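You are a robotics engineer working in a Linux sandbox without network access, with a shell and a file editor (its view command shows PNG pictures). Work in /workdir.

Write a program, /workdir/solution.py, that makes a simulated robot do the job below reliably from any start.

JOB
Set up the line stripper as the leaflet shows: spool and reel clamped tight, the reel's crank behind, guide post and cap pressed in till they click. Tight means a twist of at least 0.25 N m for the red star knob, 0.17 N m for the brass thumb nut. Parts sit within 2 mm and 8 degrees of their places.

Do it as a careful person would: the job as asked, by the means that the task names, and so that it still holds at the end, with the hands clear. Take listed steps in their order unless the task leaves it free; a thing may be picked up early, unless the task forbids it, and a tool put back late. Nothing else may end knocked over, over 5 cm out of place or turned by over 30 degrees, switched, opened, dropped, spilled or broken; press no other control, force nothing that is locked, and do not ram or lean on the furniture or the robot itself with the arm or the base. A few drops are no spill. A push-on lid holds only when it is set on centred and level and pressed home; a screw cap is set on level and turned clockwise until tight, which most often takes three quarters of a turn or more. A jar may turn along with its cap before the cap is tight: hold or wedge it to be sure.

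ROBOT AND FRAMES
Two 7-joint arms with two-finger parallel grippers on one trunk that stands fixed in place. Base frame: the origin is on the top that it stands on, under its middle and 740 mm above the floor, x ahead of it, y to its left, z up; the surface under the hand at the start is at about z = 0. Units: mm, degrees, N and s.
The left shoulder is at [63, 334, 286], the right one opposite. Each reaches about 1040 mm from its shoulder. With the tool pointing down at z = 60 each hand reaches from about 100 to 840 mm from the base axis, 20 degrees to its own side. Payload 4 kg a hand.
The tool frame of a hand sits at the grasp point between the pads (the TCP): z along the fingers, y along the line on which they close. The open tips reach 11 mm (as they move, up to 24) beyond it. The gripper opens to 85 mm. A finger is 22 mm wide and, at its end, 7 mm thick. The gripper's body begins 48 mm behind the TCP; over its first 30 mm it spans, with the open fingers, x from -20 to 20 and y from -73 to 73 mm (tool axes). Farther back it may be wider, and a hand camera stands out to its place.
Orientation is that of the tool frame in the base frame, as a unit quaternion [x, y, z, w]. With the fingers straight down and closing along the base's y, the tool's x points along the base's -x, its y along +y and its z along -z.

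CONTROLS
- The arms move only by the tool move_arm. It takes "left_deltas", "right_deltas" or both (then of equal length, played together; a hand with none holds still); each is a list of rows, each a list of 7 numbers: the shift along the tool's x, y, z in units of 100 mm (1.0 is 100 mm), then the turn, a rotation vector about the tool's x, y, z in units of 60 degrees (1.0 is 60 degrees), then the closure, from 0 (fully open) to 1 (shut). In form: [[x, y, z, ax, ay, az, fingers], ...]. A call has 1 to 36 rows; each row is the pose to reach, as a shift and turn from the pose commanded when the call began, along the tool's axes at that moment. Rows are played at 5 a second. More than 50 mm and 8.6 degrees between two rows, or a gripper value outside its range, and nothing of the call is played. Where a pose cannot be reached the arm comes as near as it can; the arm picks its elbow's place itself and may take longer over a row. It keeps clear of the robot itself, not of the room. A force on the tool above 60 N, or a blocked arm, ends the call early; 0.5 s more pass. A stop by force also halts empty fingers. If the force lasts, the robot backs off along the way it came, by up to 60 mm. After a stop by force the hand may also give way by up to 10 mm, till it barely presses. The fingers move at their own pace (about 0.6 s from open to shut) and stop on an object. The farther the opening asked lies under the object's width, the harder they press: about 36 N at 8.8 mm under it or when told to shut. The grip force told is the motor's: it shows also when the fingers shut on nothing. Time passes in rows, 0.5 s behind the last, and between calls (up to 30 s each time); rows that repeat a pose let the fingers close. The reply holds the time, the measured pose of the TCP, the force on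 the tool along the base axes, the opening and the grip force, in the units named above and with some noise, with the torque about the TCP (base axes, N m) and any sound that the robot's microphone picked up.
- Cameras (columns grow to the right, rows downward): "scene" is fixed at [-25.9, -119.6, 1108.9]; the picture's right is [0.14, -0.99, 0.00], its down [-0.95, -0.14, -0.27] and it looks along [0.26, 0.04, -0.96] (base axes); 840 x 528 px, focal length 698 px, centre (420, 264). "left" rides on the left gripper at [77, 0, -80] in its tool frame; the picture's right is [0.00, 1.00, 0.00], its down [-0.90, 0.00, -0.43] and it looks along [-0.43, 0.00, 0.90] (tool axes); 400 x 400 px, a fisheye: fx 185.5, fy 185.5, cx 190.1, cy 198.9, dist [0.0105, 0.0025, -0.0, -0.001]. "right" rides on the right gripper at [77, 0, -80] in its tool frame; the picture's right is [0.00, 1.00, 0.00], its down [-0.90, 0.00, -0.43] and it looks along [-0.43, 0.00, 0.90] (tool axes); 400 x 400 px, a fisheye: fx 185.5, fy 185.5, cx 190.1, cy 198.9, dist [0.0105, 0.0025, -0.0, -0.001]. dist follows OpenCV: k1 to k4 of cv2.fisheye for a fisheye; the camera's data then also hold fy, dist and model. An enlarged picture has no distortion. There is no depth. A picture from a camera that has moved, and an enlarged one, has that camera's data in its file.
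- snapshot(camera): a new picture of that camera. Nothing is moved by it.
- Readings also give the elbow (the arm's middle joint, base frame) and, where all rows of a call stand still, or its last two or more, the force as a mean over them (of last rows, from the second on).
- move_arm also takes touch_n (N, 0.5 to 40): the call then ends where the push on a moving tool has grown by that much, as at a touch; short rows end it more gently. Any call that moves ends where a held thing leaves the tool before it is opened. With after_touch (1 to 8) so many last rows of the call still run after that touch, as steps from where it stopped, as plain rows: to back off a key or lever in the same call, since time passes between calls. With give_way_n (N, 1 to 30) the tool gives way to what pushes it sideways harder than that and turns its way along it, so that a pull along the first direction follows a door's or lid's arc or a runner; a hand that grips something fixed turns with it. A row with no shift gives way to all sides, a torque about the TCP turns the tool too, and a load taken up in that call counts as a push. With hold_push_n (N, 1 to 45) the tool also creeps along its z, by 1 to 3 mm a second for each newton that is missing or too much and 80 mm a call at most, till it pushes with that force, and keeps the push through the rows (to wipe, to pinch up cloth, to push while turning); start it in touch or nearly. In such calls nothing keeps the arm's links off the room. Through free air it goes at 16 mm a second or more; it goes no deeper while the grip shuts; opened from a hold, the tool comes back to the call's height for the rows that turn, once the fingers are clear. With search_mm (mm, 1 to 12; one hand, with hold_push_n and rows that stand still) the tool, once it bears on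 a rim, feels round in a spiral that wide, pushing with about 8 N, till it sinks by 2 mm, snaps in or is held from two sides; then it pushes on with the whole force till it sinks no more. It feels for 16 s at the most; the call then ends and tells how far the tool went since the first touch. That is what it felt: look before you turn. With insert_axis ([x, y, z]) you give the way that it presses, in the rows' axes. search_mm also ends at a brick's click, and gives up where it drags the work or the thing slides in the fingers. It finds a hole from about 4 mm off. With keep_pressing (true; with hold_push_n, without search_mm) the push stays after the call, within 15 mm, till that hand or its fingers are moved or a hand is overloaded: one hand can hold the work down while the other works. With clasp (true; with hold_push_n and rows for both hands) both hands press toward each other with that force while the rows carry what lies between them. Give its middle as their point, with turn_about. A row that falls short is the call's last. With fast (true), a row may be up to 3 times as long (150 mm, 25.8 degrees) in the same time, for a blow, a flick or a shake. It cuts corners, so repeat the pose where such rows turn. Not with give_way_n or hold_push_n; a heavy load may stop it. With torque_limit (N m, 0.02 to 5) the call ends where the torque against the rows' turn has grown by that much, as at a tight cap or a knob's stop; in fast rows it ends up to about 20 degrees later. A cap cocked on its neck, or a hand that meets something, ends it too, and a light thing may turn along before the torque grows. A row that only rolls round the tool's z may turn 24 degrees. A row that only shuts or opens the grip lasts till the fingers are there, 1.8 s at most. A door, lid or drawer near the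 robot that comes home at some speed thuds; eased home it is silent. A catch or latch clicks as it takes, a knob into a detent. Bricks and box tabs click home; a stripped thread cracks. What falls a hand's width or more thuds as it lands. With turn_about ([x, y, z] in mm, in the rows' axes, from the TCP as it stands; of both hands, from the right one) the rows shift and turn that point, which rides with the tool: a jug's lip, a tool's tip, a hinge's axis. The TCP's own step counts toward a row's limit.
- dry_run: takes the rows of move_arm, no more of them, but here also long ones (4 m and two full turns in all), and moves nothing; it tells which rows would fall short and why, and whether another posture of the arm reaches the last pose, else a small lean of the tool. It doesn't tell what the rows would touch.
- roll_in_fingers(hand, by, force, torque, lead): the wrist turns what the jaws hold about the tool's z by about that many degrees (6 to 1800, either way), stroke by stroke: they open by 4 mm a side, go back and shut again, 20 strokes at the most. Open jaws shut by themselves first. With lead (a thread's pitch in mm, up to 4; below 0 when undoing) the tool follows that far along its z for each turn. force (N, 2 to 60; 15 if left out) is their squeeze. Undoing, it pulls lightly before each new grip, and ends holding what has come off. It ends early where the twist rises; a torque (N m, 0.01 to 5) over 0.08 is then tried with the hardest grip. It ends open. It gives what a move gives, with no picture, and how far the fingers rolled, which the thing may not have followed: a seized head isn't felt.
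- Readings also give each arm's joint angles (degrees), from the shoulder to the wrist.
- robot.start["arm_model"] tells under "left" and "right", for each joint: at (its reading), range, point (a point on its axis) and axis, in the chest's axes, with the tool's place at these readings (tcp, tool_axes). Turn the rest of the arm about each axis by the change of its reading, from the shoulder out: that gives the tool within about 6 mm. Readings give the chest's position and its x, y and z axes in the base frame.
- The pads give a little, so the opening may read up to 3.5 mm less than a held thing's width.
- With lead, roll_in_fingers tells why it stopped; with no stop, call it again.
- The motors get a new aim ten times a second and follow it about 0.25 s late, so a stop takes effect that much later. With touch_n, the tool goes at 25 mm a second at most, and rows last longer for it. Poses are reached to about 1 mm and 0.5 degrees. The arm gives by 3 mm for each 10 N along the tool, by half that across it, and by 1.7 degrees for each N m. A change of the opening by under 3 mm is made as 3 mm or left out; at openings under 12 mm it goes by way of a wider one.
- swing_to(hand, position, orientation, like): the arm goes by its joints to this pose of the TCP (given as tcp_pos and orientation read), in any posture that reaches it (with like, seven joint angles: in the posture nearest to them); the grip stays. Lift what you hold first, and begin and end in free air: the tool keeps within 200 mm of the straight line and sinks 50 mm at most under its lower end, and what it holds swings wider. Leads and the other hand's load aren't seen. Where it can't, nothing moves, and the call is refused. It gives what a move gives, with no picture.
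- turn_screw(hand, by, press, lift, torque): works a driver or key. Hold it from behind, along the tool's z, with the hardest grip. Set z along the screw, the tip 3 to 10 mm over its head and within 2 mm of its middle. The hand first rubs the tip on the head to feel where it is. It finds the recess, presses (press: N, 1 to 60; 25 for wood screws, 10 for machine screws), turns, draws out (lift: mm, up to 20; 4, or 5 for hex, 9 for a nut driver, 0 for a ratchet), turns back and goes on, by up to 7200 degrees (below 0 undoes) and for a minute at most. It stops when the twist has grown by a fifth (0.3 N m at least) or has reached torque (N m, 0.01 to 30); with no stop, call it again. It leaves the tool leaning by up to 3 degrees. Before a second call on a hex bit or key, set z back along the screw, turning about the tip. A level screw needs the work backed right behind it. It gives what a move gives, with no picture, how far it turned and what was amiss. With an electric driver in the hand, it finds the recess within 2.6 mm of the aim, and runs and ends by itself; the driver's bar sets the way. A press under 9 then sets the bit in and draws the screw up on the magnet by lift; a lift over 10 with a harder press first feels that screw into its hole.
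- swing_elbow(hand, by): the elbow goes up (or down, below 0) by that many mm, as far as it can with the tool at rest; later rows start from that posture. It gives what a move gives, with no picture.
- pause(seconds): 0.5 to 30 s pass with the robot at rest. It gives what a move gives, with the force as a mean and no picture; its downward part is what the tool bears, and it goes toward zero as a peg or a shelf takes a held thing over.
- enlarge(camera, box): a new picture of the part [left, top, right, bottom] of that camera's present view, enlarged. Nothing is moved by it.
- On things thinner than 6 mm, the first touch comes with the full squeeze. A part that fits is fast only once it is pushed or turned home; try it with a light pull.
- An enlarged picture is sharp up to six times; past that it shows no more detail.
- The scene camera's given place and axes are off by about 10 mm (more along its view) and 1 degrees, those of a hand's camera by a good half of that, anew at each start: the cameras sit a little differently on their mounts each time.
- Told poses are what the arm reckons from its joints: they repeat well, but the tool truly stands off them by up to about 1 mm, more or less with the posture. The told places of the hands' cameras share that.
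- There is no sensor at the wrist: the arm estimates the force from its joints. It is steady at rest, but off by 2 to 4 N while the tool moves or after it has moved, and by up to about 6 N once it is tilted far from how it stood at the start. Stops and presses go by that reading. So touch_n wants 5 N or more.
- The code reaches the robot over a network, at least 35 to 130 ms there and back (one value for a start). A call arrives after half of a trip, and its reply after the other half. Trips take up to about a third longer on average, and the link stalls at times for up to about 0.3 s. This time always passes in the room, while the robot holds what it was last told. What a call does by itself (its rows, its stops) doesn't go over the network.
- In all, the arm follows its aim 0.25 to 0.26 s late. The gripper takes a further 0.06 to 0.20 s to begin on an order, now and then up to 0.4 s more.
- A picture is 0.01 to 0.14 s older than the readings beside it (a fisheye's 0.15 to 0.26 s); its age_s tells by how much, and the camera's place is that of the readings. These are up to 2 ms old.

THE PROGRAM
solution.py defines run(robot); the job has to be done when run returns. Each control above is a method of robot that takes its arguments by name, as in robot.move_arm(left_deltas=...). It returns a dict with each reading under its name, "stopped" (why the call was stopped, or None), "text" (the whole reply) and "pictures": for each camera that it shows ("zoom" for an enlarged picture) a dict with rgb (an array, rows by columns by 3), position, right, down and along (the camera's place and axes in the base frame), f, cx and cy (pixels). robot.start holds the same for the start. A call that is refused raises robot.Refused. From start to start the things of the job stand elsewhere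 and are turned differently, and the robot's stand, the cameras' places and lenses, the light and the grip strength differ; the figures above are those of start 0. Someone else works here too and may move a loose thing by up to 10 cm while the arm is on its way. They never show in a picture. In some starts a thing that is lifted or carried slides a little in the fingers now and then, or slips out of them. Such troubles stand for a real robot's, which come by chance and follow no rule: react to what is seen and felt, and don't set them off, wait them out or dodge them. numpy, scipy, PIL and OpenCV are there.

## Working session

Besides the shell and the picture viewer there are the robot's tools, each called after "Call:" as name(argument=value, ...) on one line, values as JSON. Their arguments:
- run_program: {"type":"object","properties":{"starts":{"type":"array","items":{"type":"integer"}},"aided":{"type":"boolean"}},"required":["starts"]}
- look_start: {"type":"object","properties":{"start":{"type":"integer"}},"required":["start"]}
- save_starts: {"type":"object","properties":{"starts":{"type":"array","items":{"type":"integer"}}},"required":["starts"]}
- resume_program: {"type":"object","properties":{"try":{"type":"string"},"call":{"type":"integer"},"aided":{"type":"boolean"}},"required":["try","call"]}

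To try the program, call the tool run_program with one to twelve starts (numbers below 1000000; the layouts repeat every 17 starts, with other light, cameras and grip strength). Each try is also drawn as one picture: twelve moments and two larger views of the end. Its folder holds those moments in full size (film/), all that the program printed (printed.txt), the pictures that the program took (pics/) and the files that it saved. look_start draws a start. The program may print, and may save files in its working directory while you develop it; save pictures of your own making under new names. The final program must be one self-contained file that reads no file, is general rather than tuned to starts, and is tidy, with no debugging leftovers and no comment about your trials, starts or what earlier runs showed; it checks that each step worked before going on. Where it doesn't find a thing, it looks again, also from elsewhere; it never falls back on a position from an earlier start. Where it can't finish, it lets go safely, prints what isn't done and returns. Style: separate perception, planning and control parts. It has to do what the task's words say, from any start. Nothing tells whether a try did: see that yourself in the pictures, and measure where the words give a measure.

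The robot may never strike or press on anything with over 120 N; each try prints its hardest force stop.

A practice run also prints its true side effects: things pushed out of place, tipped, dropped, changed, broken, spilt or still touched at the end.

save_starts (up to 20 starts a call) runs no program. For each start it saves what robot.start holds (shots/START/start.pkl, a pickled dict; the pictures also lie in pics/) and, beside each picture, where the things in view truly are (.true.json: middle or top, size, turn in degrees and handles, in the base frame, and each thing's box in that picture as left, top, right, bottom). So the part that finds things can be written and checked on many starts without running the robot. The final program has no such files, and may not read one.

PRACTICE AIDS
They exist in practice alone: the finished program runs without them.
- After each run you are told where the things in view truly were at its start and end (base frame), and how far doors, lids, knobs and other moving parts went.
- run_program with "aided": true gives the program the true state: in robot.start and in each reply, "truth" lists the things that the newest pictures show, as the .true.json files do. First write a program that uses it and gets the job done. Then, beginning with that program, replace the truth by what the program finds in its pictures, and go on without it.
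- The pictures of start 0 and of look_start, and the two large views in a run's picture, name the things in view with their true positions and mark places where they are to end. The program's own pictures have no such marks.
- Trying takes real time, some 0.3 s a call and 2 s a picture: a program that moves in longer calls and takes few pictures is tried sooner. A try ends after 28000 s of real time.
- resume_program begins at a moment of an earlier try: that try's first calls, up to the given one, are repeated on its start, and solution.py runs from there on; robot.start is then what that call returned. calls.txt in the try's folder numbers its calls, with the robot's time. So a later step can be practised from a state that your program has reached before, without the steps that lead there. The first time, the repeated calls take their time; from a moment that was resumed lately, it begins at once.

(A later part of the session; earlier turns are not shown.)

```bash
cd /workdir && cat src/e_planning.py src/f_grasping.py
```

```text
# ======================================================================================
# Planning: reach, clearance, routes and viewpoints
# ======================================================================================

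FINGERS_DOWN = pose(roll=180)
WRIST_RANGE = (251.0, 724.0)
LINK_RADIUS = 55.0
AMPLE_ROOM = 20.0


def tool_down(at, yaw, pitch=0.0, roll=0.0):
    """A tool pose. Yaw is the bearing of the camera's side; a positive pitch swings the tips that way."""
    return pose(at, yaw) @ FINGERS_DOWN @ pose(pitch=pitch, roll=roll)


def backed(tool, distance):
    return tool @ pose((0, 0, -distance))


def parking(hand, world):
    """Where an idle hand waits: high up, and well to the side of the stripper once that is found."""
    aside = 280.0
    if world.stripper:
        aside = max(SIDES[hand] * world.stripper.frame[1, 3] + 460, 480 if hand == "left" else 0)
    return tool_down((350, aside * SIDES[hand], 420), 0)


def wrist_of(tool):
    return tool[:3, 3] - HAND_LENGTH * tool[:3, 2]


def joints_of(hand, tool):
    """The posture with the elbow up: the shoulder's turn and pitch, the elbow's bend,
    the forearm's roll, the wrist's bend and the hand's roll."""
    def corner(side, other_side, opposite):
        return math.degrees(math.acos(max(-1, min(1, (side ** 2 + other_side ** 2 - opposite ** 2)
                                                  / (2 * side * other_side)))))

    x, y, z = wrist_of(tool) - SHOULDERS[hand]
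    span, turn = math.hypot(x, y, z), bearing((x, y))
    pitch = bearing((z, math.hypot(x, y))) - corner(UPPER_ARM, span, FOREARM)
    bend = 180 - corner(UPPER_ARM, FOREARM, span)
    wrist = pose(yaw=turn, pitch=pitch + bend).T @ tool
    return np.array([turn, pitch, bend, bearing(wrist[:2, 2]), bearing((wrist[2, 2], math.hypot(*wrist[:2, 2]))),
                     bearing((wrist[2, 0], -wrist[2, 1]))])


def elbow_at(hand, joints):
    return pose(SHOULDERS[hand], *joints[:2]) @ pose(UP * UPPER_ARM, 0, joints[2])


def tool_at(hand, joints):
    return elbow_at(hand, joints) @ pose(UP * FOREARM, *joints[3:5]) @ pose(UP * HAND_LENGTH, joints[5] + 180)


def swing_time(hand, start, goal):
    return float(np.abs(joints_of(hand, goal) - joints_of(hand, start)).max()) / 20


def reaches(hand, tool, slack=0.0):
    x, y, z = wrist_of(tool) - SHOULDERS[hand]
    if not WRIST_RANGE[0] - slack <= math.hypot(x, y, z) <= WRIST_RANGE[1] + slack or math.hypot(x, y) < 150 - slack:
        return False
    turn, _, _, twisted, bent, rolled = np.abs(joints_of(hand, tool))
    return max(turn - 125, twisted - 110, bent - 110, 8 - bent, rolled - 163) < slack


def drawn_in(hand, tool):
    """The pose shifted level, toward or away from the shoulder, until the wrist is within its range."""
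    span = wrist_of(tool) - SHOULDERS[hand]
    allowed = np.clip(length(span), WRIST_RANGE[0] + 0.1, WRIST_RANGE[1] - 0.1)
    outward = span * (1, 1, 0)
    return shifted(tool, unit(outward) * np.sqrt(max(allowed ** 2 - span[2] ** 2, 0)) - outward)


def arm_solids(hand, tool, opening=FULL_OPENING):
    def link(start, end):
        return cylinder(LINK_RADIUS, (-40, length(end - start) + 40)).moved(twist(start, lean_of(end - start)))

    elbow, wrist = elbow_at(hand, joints_of(hand, tool))[:3, 3], wrist_of(tool)
    return joined([link(SHOULDERS[hand], elbow), link(elbow, wrist), link(apply(tool, (0, 0, -240)), wrist),
                   *(solids.moved(tool) for solids, _ in hand_solids(round(opening)))])


@dataclass
class Load:
    """A part in a hand: its pose in the tool frame, its width there, and how the camera last saw it."""
    part: Thing
    in_tool: np.ndarray
    width: float = 0.0
    seen: Fit = None


@dataclass
class Route:
    """A straight way up, the stops of the swings across, and a straight way down."""
    up: list
    across: list
    down: list


class Space:
    """The room in which one arm moves while the other is parked."""

    def __init__(self, hand, world):
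        other, = set(SIDES) - {hand}
        parked = parking(other, world)
        self.hand = hand
        self.obstacles = world.obstacles + arm_solids(other, parked) + cylinder(130, (-330, 60)).moved(parked)

    def hand_room(self, tool, opening):
        """By how much the hand and its arm clear everything, up to what counts as ample."""
        wrist, elbow = wrist_of(tool), elbow_at(self.hand, joints_of(self.hand, tool))[:3, 3]
        links = np.r_[np.linspace(elbow, wrist, 6), [wrist + 60 * tool[:3, 2]]]
        room = min(self.obstacles.distance(links).min() - LINK_RADIUS - 5, AMPLE_ROOM)
        for points, middle, radius, margin in hand_points(round(opening)):
            near = self.obstacles.near(apply(tool, middle), radius + margin + room)
            if len(near.frames):
                room = min(room, near.distance(apply(tool, points)).min() - margin)
        return room

    def thing_room(self, shape, frame):
        near = self.obstacles.near(apply(frame, shape.middle), shape.radius + AMPLE_ROOM)
        return min(near.distance(apply(frame, shape.edges.points[::3])).min(), AMPLE_ROOM)

    def allows(self, tool, opening, room=0.0):
        return reaches(self.hand, tool) and self.hand_room(tool, opening) >= room

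    def crowding(self, tools, opening, spare=0.0):
        """A cost that grows as the hand comes near things in these poses; infinite if it cannot take them."""
        cost = 0.0
        for tool in tools:
            room = self.hand_room(tool, opening) - spare if reaches(self.hand, tool) else -1
            if room < 0:
                return np.inf
            cost += 4 / (1 + room)
        return cost

    def routes(self, start, goal, opening, load=None):
        """One route to the goal, else two by way of a pose in the open, else none."""
        direct = self.route(start, goal, opening, load)
        if direct:
            return [direct]
        for radius, turn in itertools.product((330, 480, 250), (-45, 0, -70)):
            turn *= SIDES[self.hand]
            stop = tool_down(SHOULDERS[self.hand] + radius * heading(turn) + UP * 30, turn)
            routes = [self.route(start, stop, opening, load), self.route(stop, goal, opening, load)]
            if all(routes):
                return routes
        return []

    def route(self, start, goal, opening, load=None):
        """The route that leads to the goal at the lowest safe height, or None."""
        ends = min(self.hand_room(tool, opening) for tool in (start, goal))
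        lowest = min(start[2, 3], goal[2, 3])
        for room, height in itertools.product((18, 6), np.arange(lowest, max(lowest + 1, 460), 20)):
            up, down = (self._ascent(tool, height) for tool in (start, goal))
            first, last = (joints_of(self.hand, leg[-1]) for leg in (up, down))
            swings = int(np.abs(last - first)[:3].max() / 50) + 1
            steps = int(np.abs(last - first) @ (0.3, 0.3, 0.3, 0.15, 0.15, 0.08) / swings) + 1
            across = [tool_at(self.hand, joints) for joints in np.linspace(first, last, swings * steps + 1)]
            if (self._passable(across, opening, load, room)
                    and self._passable(up[1:] + down[1:], opening, None, min(0, ends - 1))):
                return Route(up, across[steps::steps], down[::-1])
        return None

    def _passable(self, tools, opening, load, room):
        return all(reaches(self.hand, tool, slack=5) and self.hand_room(tool, opening) >= room
                   and (load is None or self.thing_room(load.part.shape, tool @ load.in_tool) >= room)
                   for tool in tools)

    def _ascent(self, tool, height):
        rise = max(height - tool[2, 3], 0)
        steps = np.linspace(0, rise, int(np.ceil(rise / 25)) + 1)[1:]
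        return [tool] + [drawn_in(self.hand, shifted(tool, UP * step)) for step in steps]


def calibration_poses(hand):
    """Poses high over the middle of the table, turned and tilted differently."""
    side = SIDES[hand]
    return [tool_down((x, y * side, z), yaw * side, pitch, roll * side) for x, y, z, yaw, pitch, roll in (
        (400, 200, 330, 40, 8, 0), (330, 130, 330, -10, 32, 0), (420, 40, 320, -40, -8, 12),
        (380, 170, 320, -95, 28, 0), (330, 60, 330, -165, 0, 0), (420, 130, 320, -170, 12, -18))]


def viewpoint(space, screens, point, radius, distance, start, earlier=()):
    """The cost of, and a pose for, seeing the point: near the start, and unlike the earlier eyes."""
    options = []
    for yaw, pitch, aside, stretch in itertools.product(range(0, 360, 20), (0, -20, 20), (5, 25), (1, 1.3, 1.7)):
        tool = tool_down((0, 0, 0), yaw, pitch)
        sight = (tool @ pose(pitch=-aside))[:3, 2]
        tool[:3, 3] = point - stretch * distance * sight - tool[:3, :3] @ CAMERA_PLACE
        likeness = sum(max(0, 32 - angle_between(sight, point - eye)) for eye in earlier)
        way = 0.7 * swing_time(space.hand, start, tool)
        options.append((way + likeness / 2 + abs(pitch) / 20 + 10 * (stretch - 1), tool))
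    spots = point + radius * np.r_[heading(np.arange(0, 360, 45)), [UP * 0]]
    best = (np.inf, None)
    for cost, tool in sorted(options, key=lambda option: option[0]):
        if cost >= best[0]:
            break
        if space.allows(tool, FULL_OPENING, AMPLE_ROOM):
            cost += 25 * screens.hide(apply(tool, CAMERA_PLACE), spots).mean()
            best = min(best, (cost, tool), key=lambda option: option[0])
    return best

# ======================================================================================
# Planning: grasps, transfers and screwing strokes
# ======================================================================================

HOVER = 55.0            # how far back along the fingers a hand stops before it goes for a part
STEEPEST = 57.0         # how far from the vertical the fingers may point
PAD_HALF_WIDTH = 11.0
RELEASE_GAP = 7.0
PLACE_BACKS = (0, 12, 30, HOVER)


@dataclass
class Grasps:
    """Ways to hold a kind of part: the tool's poses in the part's frame, the widths, how poor each hold is,
    and a number shared by the holds that differ only in where the pads touch."""
    tools: np.ndarray
    widths: np.ndarray
    costs: np.ndarray
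    groups: np.ndarray


@lru_cache(maxsize=None)
def grasps_of(kind):
    rows = []
    for group, (handle, slant) in enumerate(itertools.product(kind.handles, range(-180, 180, 5))):
        low, high = handle.z
        reach = tip_reach(handle.width)
        lines = grid(handle.lines, [0], (low + high) / 2 + spread((high - low) / 2, 0.5))
        for aside, depth in itertools.product((0, -3, 3, -6, 6), (-1, 0, 1, 2, 3, 4, 6, 8, 11)):
            tool = tool_down(UP * (low + high) / 2, 0, slant) @ pose((aside, 0, depth - reach))
            x, _, z = apply(inverse(tool), lines).T
            on_pad = np.clip(np.minimum(PAD_HALF_WIDTH - np.abs(x), reach - z) / 3, 0, 1)
            held = 0.5 * on_pad.reshape(len(handle.lines), -1).sum(axis=1).min()
            if held >= 2.5:
                rows += [(pose(yaw=yaw) @ tool, handle.width, handle.cost + 40 / held + abs(aside) / 10,
                          360 * group + yaw) for yaw in handle.yaws]
    tools, widths, costs, groups = (np.array(column) for column in zip(*rows))
    clear = kind.shape.solids.distance(fingertips(tools, widths)).reshape(len(rows), -1).min(axis=1) > 2
    return Grasps(tools[clear], widths[clear], costs[clear], groups[clear])


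def fingertips(tools, widths):
    """Points along the ends of both fingers, for each of these poses and openings."""
    spots = grid((-PAD_HALF_WIDTH, 0, PAD_HALF_WIDTH), (-1, 1), [1])
    sizes = np.stack([np.ones_like(widths), widths / 2 + 7, tip_reach(widths)], axis=-1)
    return (spots * sizes[..., None, :]) @ tools[:, :3, :3].transpose(0, 2, 1) + tools[:, None, :3, 3]


@dataclass
class Target:
    """Where a part is to go: any of these poses, reached straight down from the entry height."""
    frames: np.ndarray
    costs: np.ndarray
    floor: float
    steepest: float
    entry: float = 0.0
    turn: float = 0.0           # how far it is then turned clockwise, still in the same grip


def seat_target(kind, seat):
    middle = kind.shape.middle
    flips = [pose()] + [pose(middle, roll=180) @ pose(-middle)] * kind.reversible
    frames = np.array([seat @ pose(UP * kind.stays_up, yaw) @ flip
                       for yaw in range(0, 360, kind.shape.period or 15) for flip in flips])
    return Target(frames, np.zeros(len(frames)), 0.0, kind.slant, kind.entry - kind.stays_up, 90 * bool(kind.lead))


def spot_target(kind, spot, lying):
    """A free spot as a target. Where the fingers would touch first, the part may fall the last bit."""
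    shape = kind.shape
    spins = range(0, 360, 15) if lying else [0]
    attitudes = [pose(yaw=yaw, pitch=90 * lying) @ pose(yaw=spin) @ pose(-shape.middle)
                 for yaw in range(0, 360, 30) for spin in spins]
    frames, costs = zip(*((shifted(attitude, spot + UP * (fall - shape.lowest(attitude))), fall * (1 + lying))
                          for attitude in attitudes for fall in (0, 1.5, 3)))
    return Target(np.array(frames), np.array(costs), spot[2], STEEPEST)


@dataclass
class Transfer:
    """One hand takes a part, with the tool at this pose in the part's frame, and brings it to the goal."""
    part: Thing
    hand: str
    grasp: np.ndarray
    width: float
    opening: float
    goal: np.ndarray
    target: Target
    cost: float


class TransferPlanner:
    """Plans the moves of one part, from the pose given or else from where it is."""

    def __init__(self, world, part, frame=None):
        self.world, self.part = world.without(part), part
        self.frame = part.frame if frame is None else frame
        self.spaces = {hand: Space(hand, self.world) for hand in SIDES}
        self.grasps = grasps_of(part.kind)
        self._picks, self._placings = {}, {}

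    @cached_property
    def _candidates(self):
        """(cost, number) of the grasps that come from above and leave room for the fingertips, the best first."""
        tools = self.frame @ self.grasps.tools
        tilts = np.degrees(np.arccos(np.clip(-tools[:, 2, 2], -1, 1)))
        numbers = np.flatnonzero((tilts < STEEPEST) & (np.abs(tools[:, 2, 1]) < 0.6))
        tools = tools[numbers]
        near = self.world.obstacles.near(apply(self.frame, self.part.shape.middle), 100)
        tips = fingertips(tools, self.grasps.widths[numbers])
        room = near.distance(tips).reshape(tips.shape[:2]).min(axis=1)
        costs = self.grasps.costs[numbers] + tilts[numbers] / 15 + 10 * np.abs(tools[:, 2, 1]) + 4 / np.clip(room, 1, 4)
        for failed in self.part.missed:
            costs += 15 * ((tools[:, :3, :3] * failed[:3, :3]).sum(axis=1) ** 2 > 0.9).all(axis=1)
        return sorted(zip(costs[room > 1.2], numbers[room > 1.2]))

    def _pick(self, hand, number):
        """The cost of taking the part with this grasp, and the opening to come with."""
        if (hand, number) not in self._picks:
            space, width = self.spaces[hand], self.grasps.widths[number]
            tool = self.frame @ self.grasps.tools[number]
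            lift = space.crowding([shifted(tool, UP * rise) for rise in (0.5, 20, 50)], width)
            if lift < np.inf:
                lift += 3 * space.crowding([drawn_in(hand, shifted(tool, UP * rise)) for rise in (130, 260)], width, 8)
            options = [(np.inf, width)]
            if lift < np.inf and self._clears_part(number):
                way = [backed(tool, back) for back in (1, 5, 15, 30, HOVER)]
                options = [(lift + 40 / gap + space.crowding(way, width + gap), width + gap) for gap in (14, 6)]
            self._picks[hand, number] = min(options)
        return self._picks[hand, number]

    def _clears_part(self, number):
        tool, opening = self.grasps.tools[number], round(self.grasps.widths[number] + 6)
        return all(self.part.shape.solids.distance(apply(tool, points)).min() >= margin + 0.5
                   for points, _, _, margin in hand_points(opening))

    def placing(self, hand, tool, width, target):
        """The cost of lowering the part with the tool into this pose, letting go and drawing back."""
        key = (hand, width, target.entry, np.rint(20 * tool + 0.123).astype(int).tobytes())
        if key not in self._placings:
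            space, axis = self.spaces[hand], target.frames[0, :3, 3]
            turned = [turned_about(tool, axis, -angle) for angle in np.arange(0, target.turn + 1, 30)]
            lowered = [shifted(tool, UP * rise) for rise in np.linspace(target.entry + 20, 0, 3, endpoint=False)]
            cost = space.crowding([backed(turned[-1], back) for back in PLACE_BACKS], width + RELEASE_GAP)
            self._placings[key] = cost if cost == np.inf else cost + space.crowding(lowered + turned, width)
        return self._placings[key]

    def can_pick(self, dearest=np.inf):
        tried = Counter()
        for _, number in self._candidates:
            tried[self.grasps.groups[number]] += 1
            if tried[self.grasps.groups[number]] <= 2 and any(self._pick(hand, number)[0] < dearest for hand in SIDES):
                return True
        return False

    @staticmethod
    def goals(target, grasp, width):
        """The target's poses that this grasp can bring the part into, and their costs."""
        tools = target.frames @ grasp
        tilts = np.degrees(np.arccos(np.clip(-tools[:, 2, 2], -1, 1)))
        usable = np.flatnonzero((tilts < target.steepest + 1) & (np.abs(tools[:, 2, 1]) < 0.14))
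        usable = usable[fingertips(tools[usable], width)[..., 2].min(axis=1) > target.floor + 1.2]
        return target.frames[usable], (target.costs + tilts / 8)[usable]

    def to(self, target):
        """The best transfer to the target, or None."""
        best, least, hopeless, tried = None, np.inf, np.inf, Counter()
        for grasp_cost, number in self._candidates:
            if grasp_cost > hopeless:
                break
            grasp, width, group = self.grasps.tools[number], self.grasps.widths[number], self.grasps.groups[number]
            goals, costs = self.goals(target, grasp, width) if tried[group] < 2 else ([], [])
            tried[group] += len(goals) > 0
            for hand, (goal, goal_cost) in itertools.product(SIDES, zip(goals, costs)):
                base, tool = grasp_cost + goal_cost, goal @ grasp
                pick_cost, opening = self._pick(hand, number) if base < hopeless else (np.inf, 0)
                if base + pick_cost < least and reaches(hand, tool):
                    cost = (base + pick_cost + self.placing(hand, tool, width, target)
                            + swing_time(hand, self.frame @ grasp, tool) / 5)
                    if cost < least:
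                        least, hopeless = cost, (cost + base) / 2 - 3
                        best = Transfer(self.part, hand, grasp, width, opening, goal, target, cost)
        return best

    def to_spot(self, onward, lying=False):
        """A transfer to a free spot from where the part can go on to the onward target, or None.
        If it is laid on its side there, it will be stood up first."""
        kind, best, least = self.part.kind, None, np.inf
        later = self.world.when_due(kind)
        spots = free_spots(later, self.part, onward.frames[0, :3, 3]) if self.can_pick() else []
        for tried, spot in enumerate(spots):
            if least < 52 + 8 * tried:
                break
            first = self.to(spot_target(kind, spot, lying))
            following = spot_target(kind, spot, False) if lying else onward
            second = first and TransferPlanner(later, self.part, first.goal).to(following)
            if second and first.cost + second.cost < least:
                best, least = first, first.cost + second.cost
        return best


def free_spots(world, part, destination, count=12):
    """Spots on the bench and on the stripper's base with room for the part and a hand, the handiest first."""
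    radius, obstacles = length(part.shape.edges.points[:, :2]).max(), world.obstacles
    spots = apply(world.stripper.frame, grid(np.arange(-200, 330, 15), np.arange(-480, 560, 15), [0]))
    spots[:, 2] = world.stripper.solids.heights(spots, [BASE_HEIGHT])
    rims = (spots[:, None] + (radius + 10) * heading(np.arange(0, 360, 90))).reshape(-1, 3)
    rims = world.stripper.solids.heights(rims, [BASE_HEIGHT]).reshape(len(spots), -1)
    spots = spots[(rims == spots[:, 2:]).all(axis=1)]
    standing = obstacles.tops[:, None] > spots[:, 2] + 1
    room = np.where(standing, obstacles.distances(spots + UP * 5), np.inf).min(axis=0) - radius
    strain = sum(np.maximum(np.abs(length((spots - shoulder)[:, :2]) - 460) - 200, 0) for shoulder in SHOULDERS.values())
    costs = (length(spots - part.middle) + 1.5 * length(spots - destination) + 3 * strain
             + 4 * np.maximum(240 - length(spots), 0) - 12 * np.minimum(room, 50))
    chosen = []
    for index in np.argsort(costs):
        if room[index] > 15 and len(chosen) < count and all(length(spots[index] - spot) > 80 for spot in chosen):
            chosen.append(spots[index])
    return chosen


def set_aside(world, part, seat=None):
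    """A transfer that stands the part on a free spot, or lays it on its side if it is upside down."""
    onward = seat_target(part.kind, world.seats(part.kind)[0] if seat is None else seat)
    return TransferPlanner(world, part).to_spot(onward, lying=tilt_of(part.frame) > 110 and not part.kind.reversible)


def hindrances(world, part, seat):
    """The loose parts that lie where this part goes, or that could not be taken once it is there."""
    fitted = Thing(part.shape, seat)
    later = World([*world.without(part).things, fitted])
    for other in later.loose():
        gap = fitted.solids.distance(apply(other.frame, other.shape.edges.points)).min()
        if gap < 6 or gap < 100 and not TransferPlanner(later, other).can_pick(dearest=15):
            yield other


def crowders(world, part):
    """The loose parts round this one that leave no room to take it, the nearest first."""
    for other in sorted(world.without(part).loose(), key=lambda other: length(other.middle - part.middle)):
        if length(other.middle - part.middle) < 180 and TransferPlanner(world.without(other), part).can_pick():
            yield other


def plan_set_down(world, hand, tool, load):
    """A free spot as a target for a part that is in the hand, and its pose there."""
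    planner, grasp, options = TransferPlanner(world, load.part), inverse(load.in_tool), []
    for lying in (False, True):
        for spot in free_spots(planner.world, load.part, tool[:3, 3]):
            target = spot_target(load.part.kind, spot, lying)
            for goal, cost in zip(*planner.goals(target, grasp, load.width)):
                cost += planner.placing(hand, goal @ grasp, load.width, target) + swing_time(hand, tool, goal @ grasp) / 5
                options += [(cost, goal, target)] * int(cost < np.inf)
            if options:
                return min(options, key=lambda option: option[0])[1:]
    return None


def plan_press(world, part, seat, nearest_hand, start):
    """A hand, and its pose with the shut fingertips on top of the part."""
    top = seat[:3, 3] + UP * (part.shape.solids.tops.max() + part.kind.stays_up)
    spaces = {hand: Space(hand, world.without(part)) for hand in SIDES}
    options = []
    for hand, yaw, slant in itertools.product(SIDES, range(0, 360, 30), (0, 8, -8)):
        tool = backed(tool_down(top, yaw, slant), tip_reach(0))
        way = swing_time(hand, start, tool) if hand == nearest_hand else 15
        options.append((spaces[hand].crowding([tool, shifted(tool, UP * 45)], 0) + abs(slant) + way / 5, hand, tool))
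    return min(options, key=lambda option: option[0])[1:]


@dataclass
class Strokes:
    """How a hand turns a part down its thread: from this pose, clockwise by the sweep, again and again."""
    hand: str
    start: np.ndarray
    sweep: float
    opening: float


def plan_strokes(world, part, seat, nearest_hand):
    """The longest and most upright strokes for which there is room, or None."""
    handle, shape = part.kind.handles[0], part.shape
    opening = 2 * length(shape.edges.points[:, :2]).max() + RELEASE_GAP
    yaws = yaw_of(part.frame) - np.arange(0, 360, 15)
    stride = (shape.period or 15) // 15
    options = []
    for hand, slant, raised in itertools.product(SIDES, (0, 6, -6, 10, -10, 15, -15), (0, 2)):
        space = Space(hand, world.without(part))
        at = seat[:3, 3] + UP * (handle.z[0] - 0.5 + raised)
        tools = [backed(tool_down(at, yaw, slant), tip_reach(handle.width)) for yaw in yaws]
        rolls = [abs(joints_of(hand, tool)[5]) for tool in tools]
        costs = [space.crowding([tool, backed(tool, HOVER)], opening) + max(roll - 95, 0) / 8
                 for tool, roll in zip(tools, rolls)] * 2
        for first, count in itertools.product(range(0, len(yaws), stride), range(4, 13, stride)):
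            cost = max(costs[first:first + count + 1]) + 60 / count + abs(slant) / 3 + raised + (hand != nearest_hand)
            options.append((cost, Strokes(hand, tools[first], 15 * count, opening)))
    cost, strokes = min(options, key=lambda option: option[0])
    return strokes if cost < np.inf else None
```

```bash
cd /workdir && cat dev/spy.py && cat build.py && cat ed.py && ls && ls runs 2>/dev/null | tail -5
```

```text
import pickle,time,traceback,sys
_LOG=open('log.txt','w');_R=[None]
np.set_printoptions(precision=1,suppress=True,linewidth=250)
def log(*a):
    t=_R[0].last['clock'] if _R[0] else 0
    _LOG.write(' '.join(('%.0f '%t+' '.join('%.2f'%x if isinstance(x,float) else str(x) for x in a)).split(' ')).replace('[ ','[').replace('  ',' ').replace('  ',' ').replace('[ ','[')+'\n');_LOG.flush()
def print(*a): log('P',*a)
def fs(F,s=None): return f"{(apply(F,s.middle) if s else F[:3,3])} y{yaw_of(F):.1f} t{tilt_of(F):.1f}"
class Spy:
    def __init__(s,robot): s.r=robot;s.pics=[];s.start=robot.start;s.Refused=robot.Refused;s.last=robot.start;s.n=0;s.truth=[];s.arms={};s.events=[]
    def __getattr__(s,n):
        def f(**k):
            s.n+=1
            try: r=getattr(s.r,n)(**k)
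            except s.Refused as e: log('!REFUSED',s.n,n,e,k if n!='move_arm' else '');raise
            if 'clock' in r and 'left_tcp_pos' in r: s.last=r
            if n=='enlarge':
                z=r['pictures']['zoom'];s.truth=r.get('truth') or []
                s.pics.append(dict(z,rgb=None,call=s.n,hand=k['camera'],truth=r.get('truth'),state={h:(a.tool.copy(),a.width) for h,a in s.arms.items()}));z['call']=s.n
            elif n!='snapshot' and n!='dry_run':
                h=k.get('hand') or ('left' if 'left_deltas' in k else 'right');g=lambda x:np.array(r[h+'_'+x])
                T=pose(g('tcp_pos'));T[:3,:3]=Rotation.from_quat(g('orientation')).as_matrix()
                who=[x.name for x in traceback.extract_stack()[:-1] if x.name not in('play','rest')][-2:]
                log('c%d'%s.n,h[0],'.'.join(who),len(k.get(h+'_deltas',[])),fs(T@FINGERS_DOWN),'f',g('contact_force').round(),'tq %.2f'%g('torque')[2],'w%.1f g%.0f'%(g('width'),g('gripper_force')),'q3 %.0f'%g('joint angles')[2],'HEARD '+str(r['heard']) if r.get('heard') else '','STOP '+r['stopped'][:100].replace('; the commanded pose is now the measured one','') if r.get('stopped') else '')
            return r
        return f
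def _wrap(owner,name,after):
    d=owner is None;f=globals()[name] if d else getattr(owner,name)
    def g(*a,**k):
        t=time.process_time();r=f(*a,**k)
        try: after(r,time.process_time()-t,*a)
        except Exception: log(traceback.format_exc())
        return r
    globals().__setitem__(name,g) if d else setattr(owner,name,g)
def _truth(name,p):
    c=[t for t in _R[0].truth if t['name']==name]
    if not c: return ''
    t=min(c,key=lambda t:length(t['centre']-p));return f"truth {np.array(t['centre'])} y{t['yaw']} t{t['tilt']}"
_NAMES={id(v):k for k,v in list(globals().items()) if isinstance(v,(Shape,Kind))}
def _w(world): return [(_NAMES[id(t.kind or t.shape)],t.frame,t.fitted) for t in world.things]
def _refit(r,t,kind,frame,views,world):
    log('F',kind.name,fs(r.frame,r.shape),'s',r.score,_truth(kind.name,r.middle),[v.call for v in views]);_R[0].events.append(('refit',kind.name,frame,[v.call for v in views],_w(world),r.frame,r.score))
def _hand(r,t,shape,in_tool,tool,view,screens):
    k=[k for k,_ in STEPS if k.shape is shape][0]
    log('H',k.name,'d',r.middle-apply(in_tool,shape.middle),turn_of(r.frame@inverse(in_tool)),'s',r.score,'at',apply(tool,r.middle),_truth(k.name,apply(tool,r.middle)),view.call);_R[0].events.append(('hand',k.name,tool@in_tool,[view.call],tool,tool@r.frame,r.score))
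_wrap(None,'refit',_refit);_wrap(None,'fit_in_hand',_hand)
_wrap(None,'find_parts',lambda r,t,k,*a:log('S',k.name,'%.0fs'%t,*[f'{f.middle.round()} {f.score:.2f}' for f in r[:4]]))
_wrap(None,'find_stripper',lambda r,t,*a:log('S stripper',fs(r.frame),r.score))
_wrap(None,'find_leaflet',lambda r,t,*a:log('S leaflet',fs(r.frame),r.score))
_wrap(None,'find_boards',lambda r,t,*a:log('S boards',*[f'{f.middle.round()} {f.score:.2f}' for f in r]))
_wrap(None,'plan_strokes',lambda r,t,*a:log('T strokes',r and (r.hand,fs(r.start@FINGERS_DOWN),r.sweep)))
_wrap(TransferPlanner,'to',lambda r,t,s,g:log('T',s.part.kind.name,'%.0fs'%t,r and f"{r.hand} {r.cost:.0f} o{r.opening} {fs(s.frame@r.grasp@FINGERS_DOWN)} -> {fs(r.goal@r.grasp@FINGERS_DOWN)}"))
_wrap(Arm,'__init__',lambda r,t,s,robot,h:robot.arms.__setitem__(h,s))
_wrap(View,'__init__',lambda r,t,s,p,*a:setattr(s,'call',p['call']))
_wrap(Lookout,'confirm',lambda r,t,s,p,v:log('C',r,fs(p.frame,p.shape)))
def _dump(*a):
    R=_R[0];pickle.dump(dict(pics=R.pics,events=R.events,cams={h:(a.camera.correction,a.camera.balance) for h,a in R.arms.items()}),open('run.pkl','wb'))
def _state(r,t,s,*a):
    _R[0].events.append(('state',_R[0].n,_w(s.world),s.rig.arm.hand));log('STATE',_R[0].n);_dump()
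_wrap(Fitter,'_do_step',_state);_wrap(Lookout,'survey',_state)
_run=run
def run(robot):
    _R[0]=Spy(robot);t0=time.time();log('wall',time.strftime('%X'))
    try: _run(_R[0])
    except Exception: log('!EXC',traceback.format_exc())
    _dump();log('P wall',time.strftime('%X'),time.time()-t0)
import sys,glob
extra=sys.argv[1:]
text='\n'.join(open(f).read() for f in sorted(glob.glob('src/*.py')))
for f in extra: text+='\n\n'+open(f).read()
open('solution.py','w').write(text)
open('core.py','w').write('\n'.join(open(f).read() for f in sorted(glob.glob('src/*.py'))))
import glob
class F:
    def __init__(s,n): s.p=glob.glob(f'/workdir/src/{n}_*.py')[0] if len(n)==1 else n;s.t=open(s.p).read()
    def rep(s,a,b):
        assert s.t.count(a)==1,(s.t.count(a),a);s.t=s.t.replace(a,b);return s.save()
    def cut(s,a,b,new=''):
        i=s.t.index(a);j=s.t.index(b,i+1) if b else len(s.t);s.t=s.t[:i]+new+s.t[j:];return s.save()
    def add(s,t): s.t+=t;return s.save()
    def save(s): open(s.p,'w').write(s.t);return s
build.py
cal0.py
cal1.py
core.py
dev
ed.py
lib0.py
m.py
mont.py
ortho.py
pics
plan.sh
py
runs
shots
show.py
solution.py
src
start0
t.py
tmp
015_start9
016_start4
017_start1
017_start10
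017_start6
```

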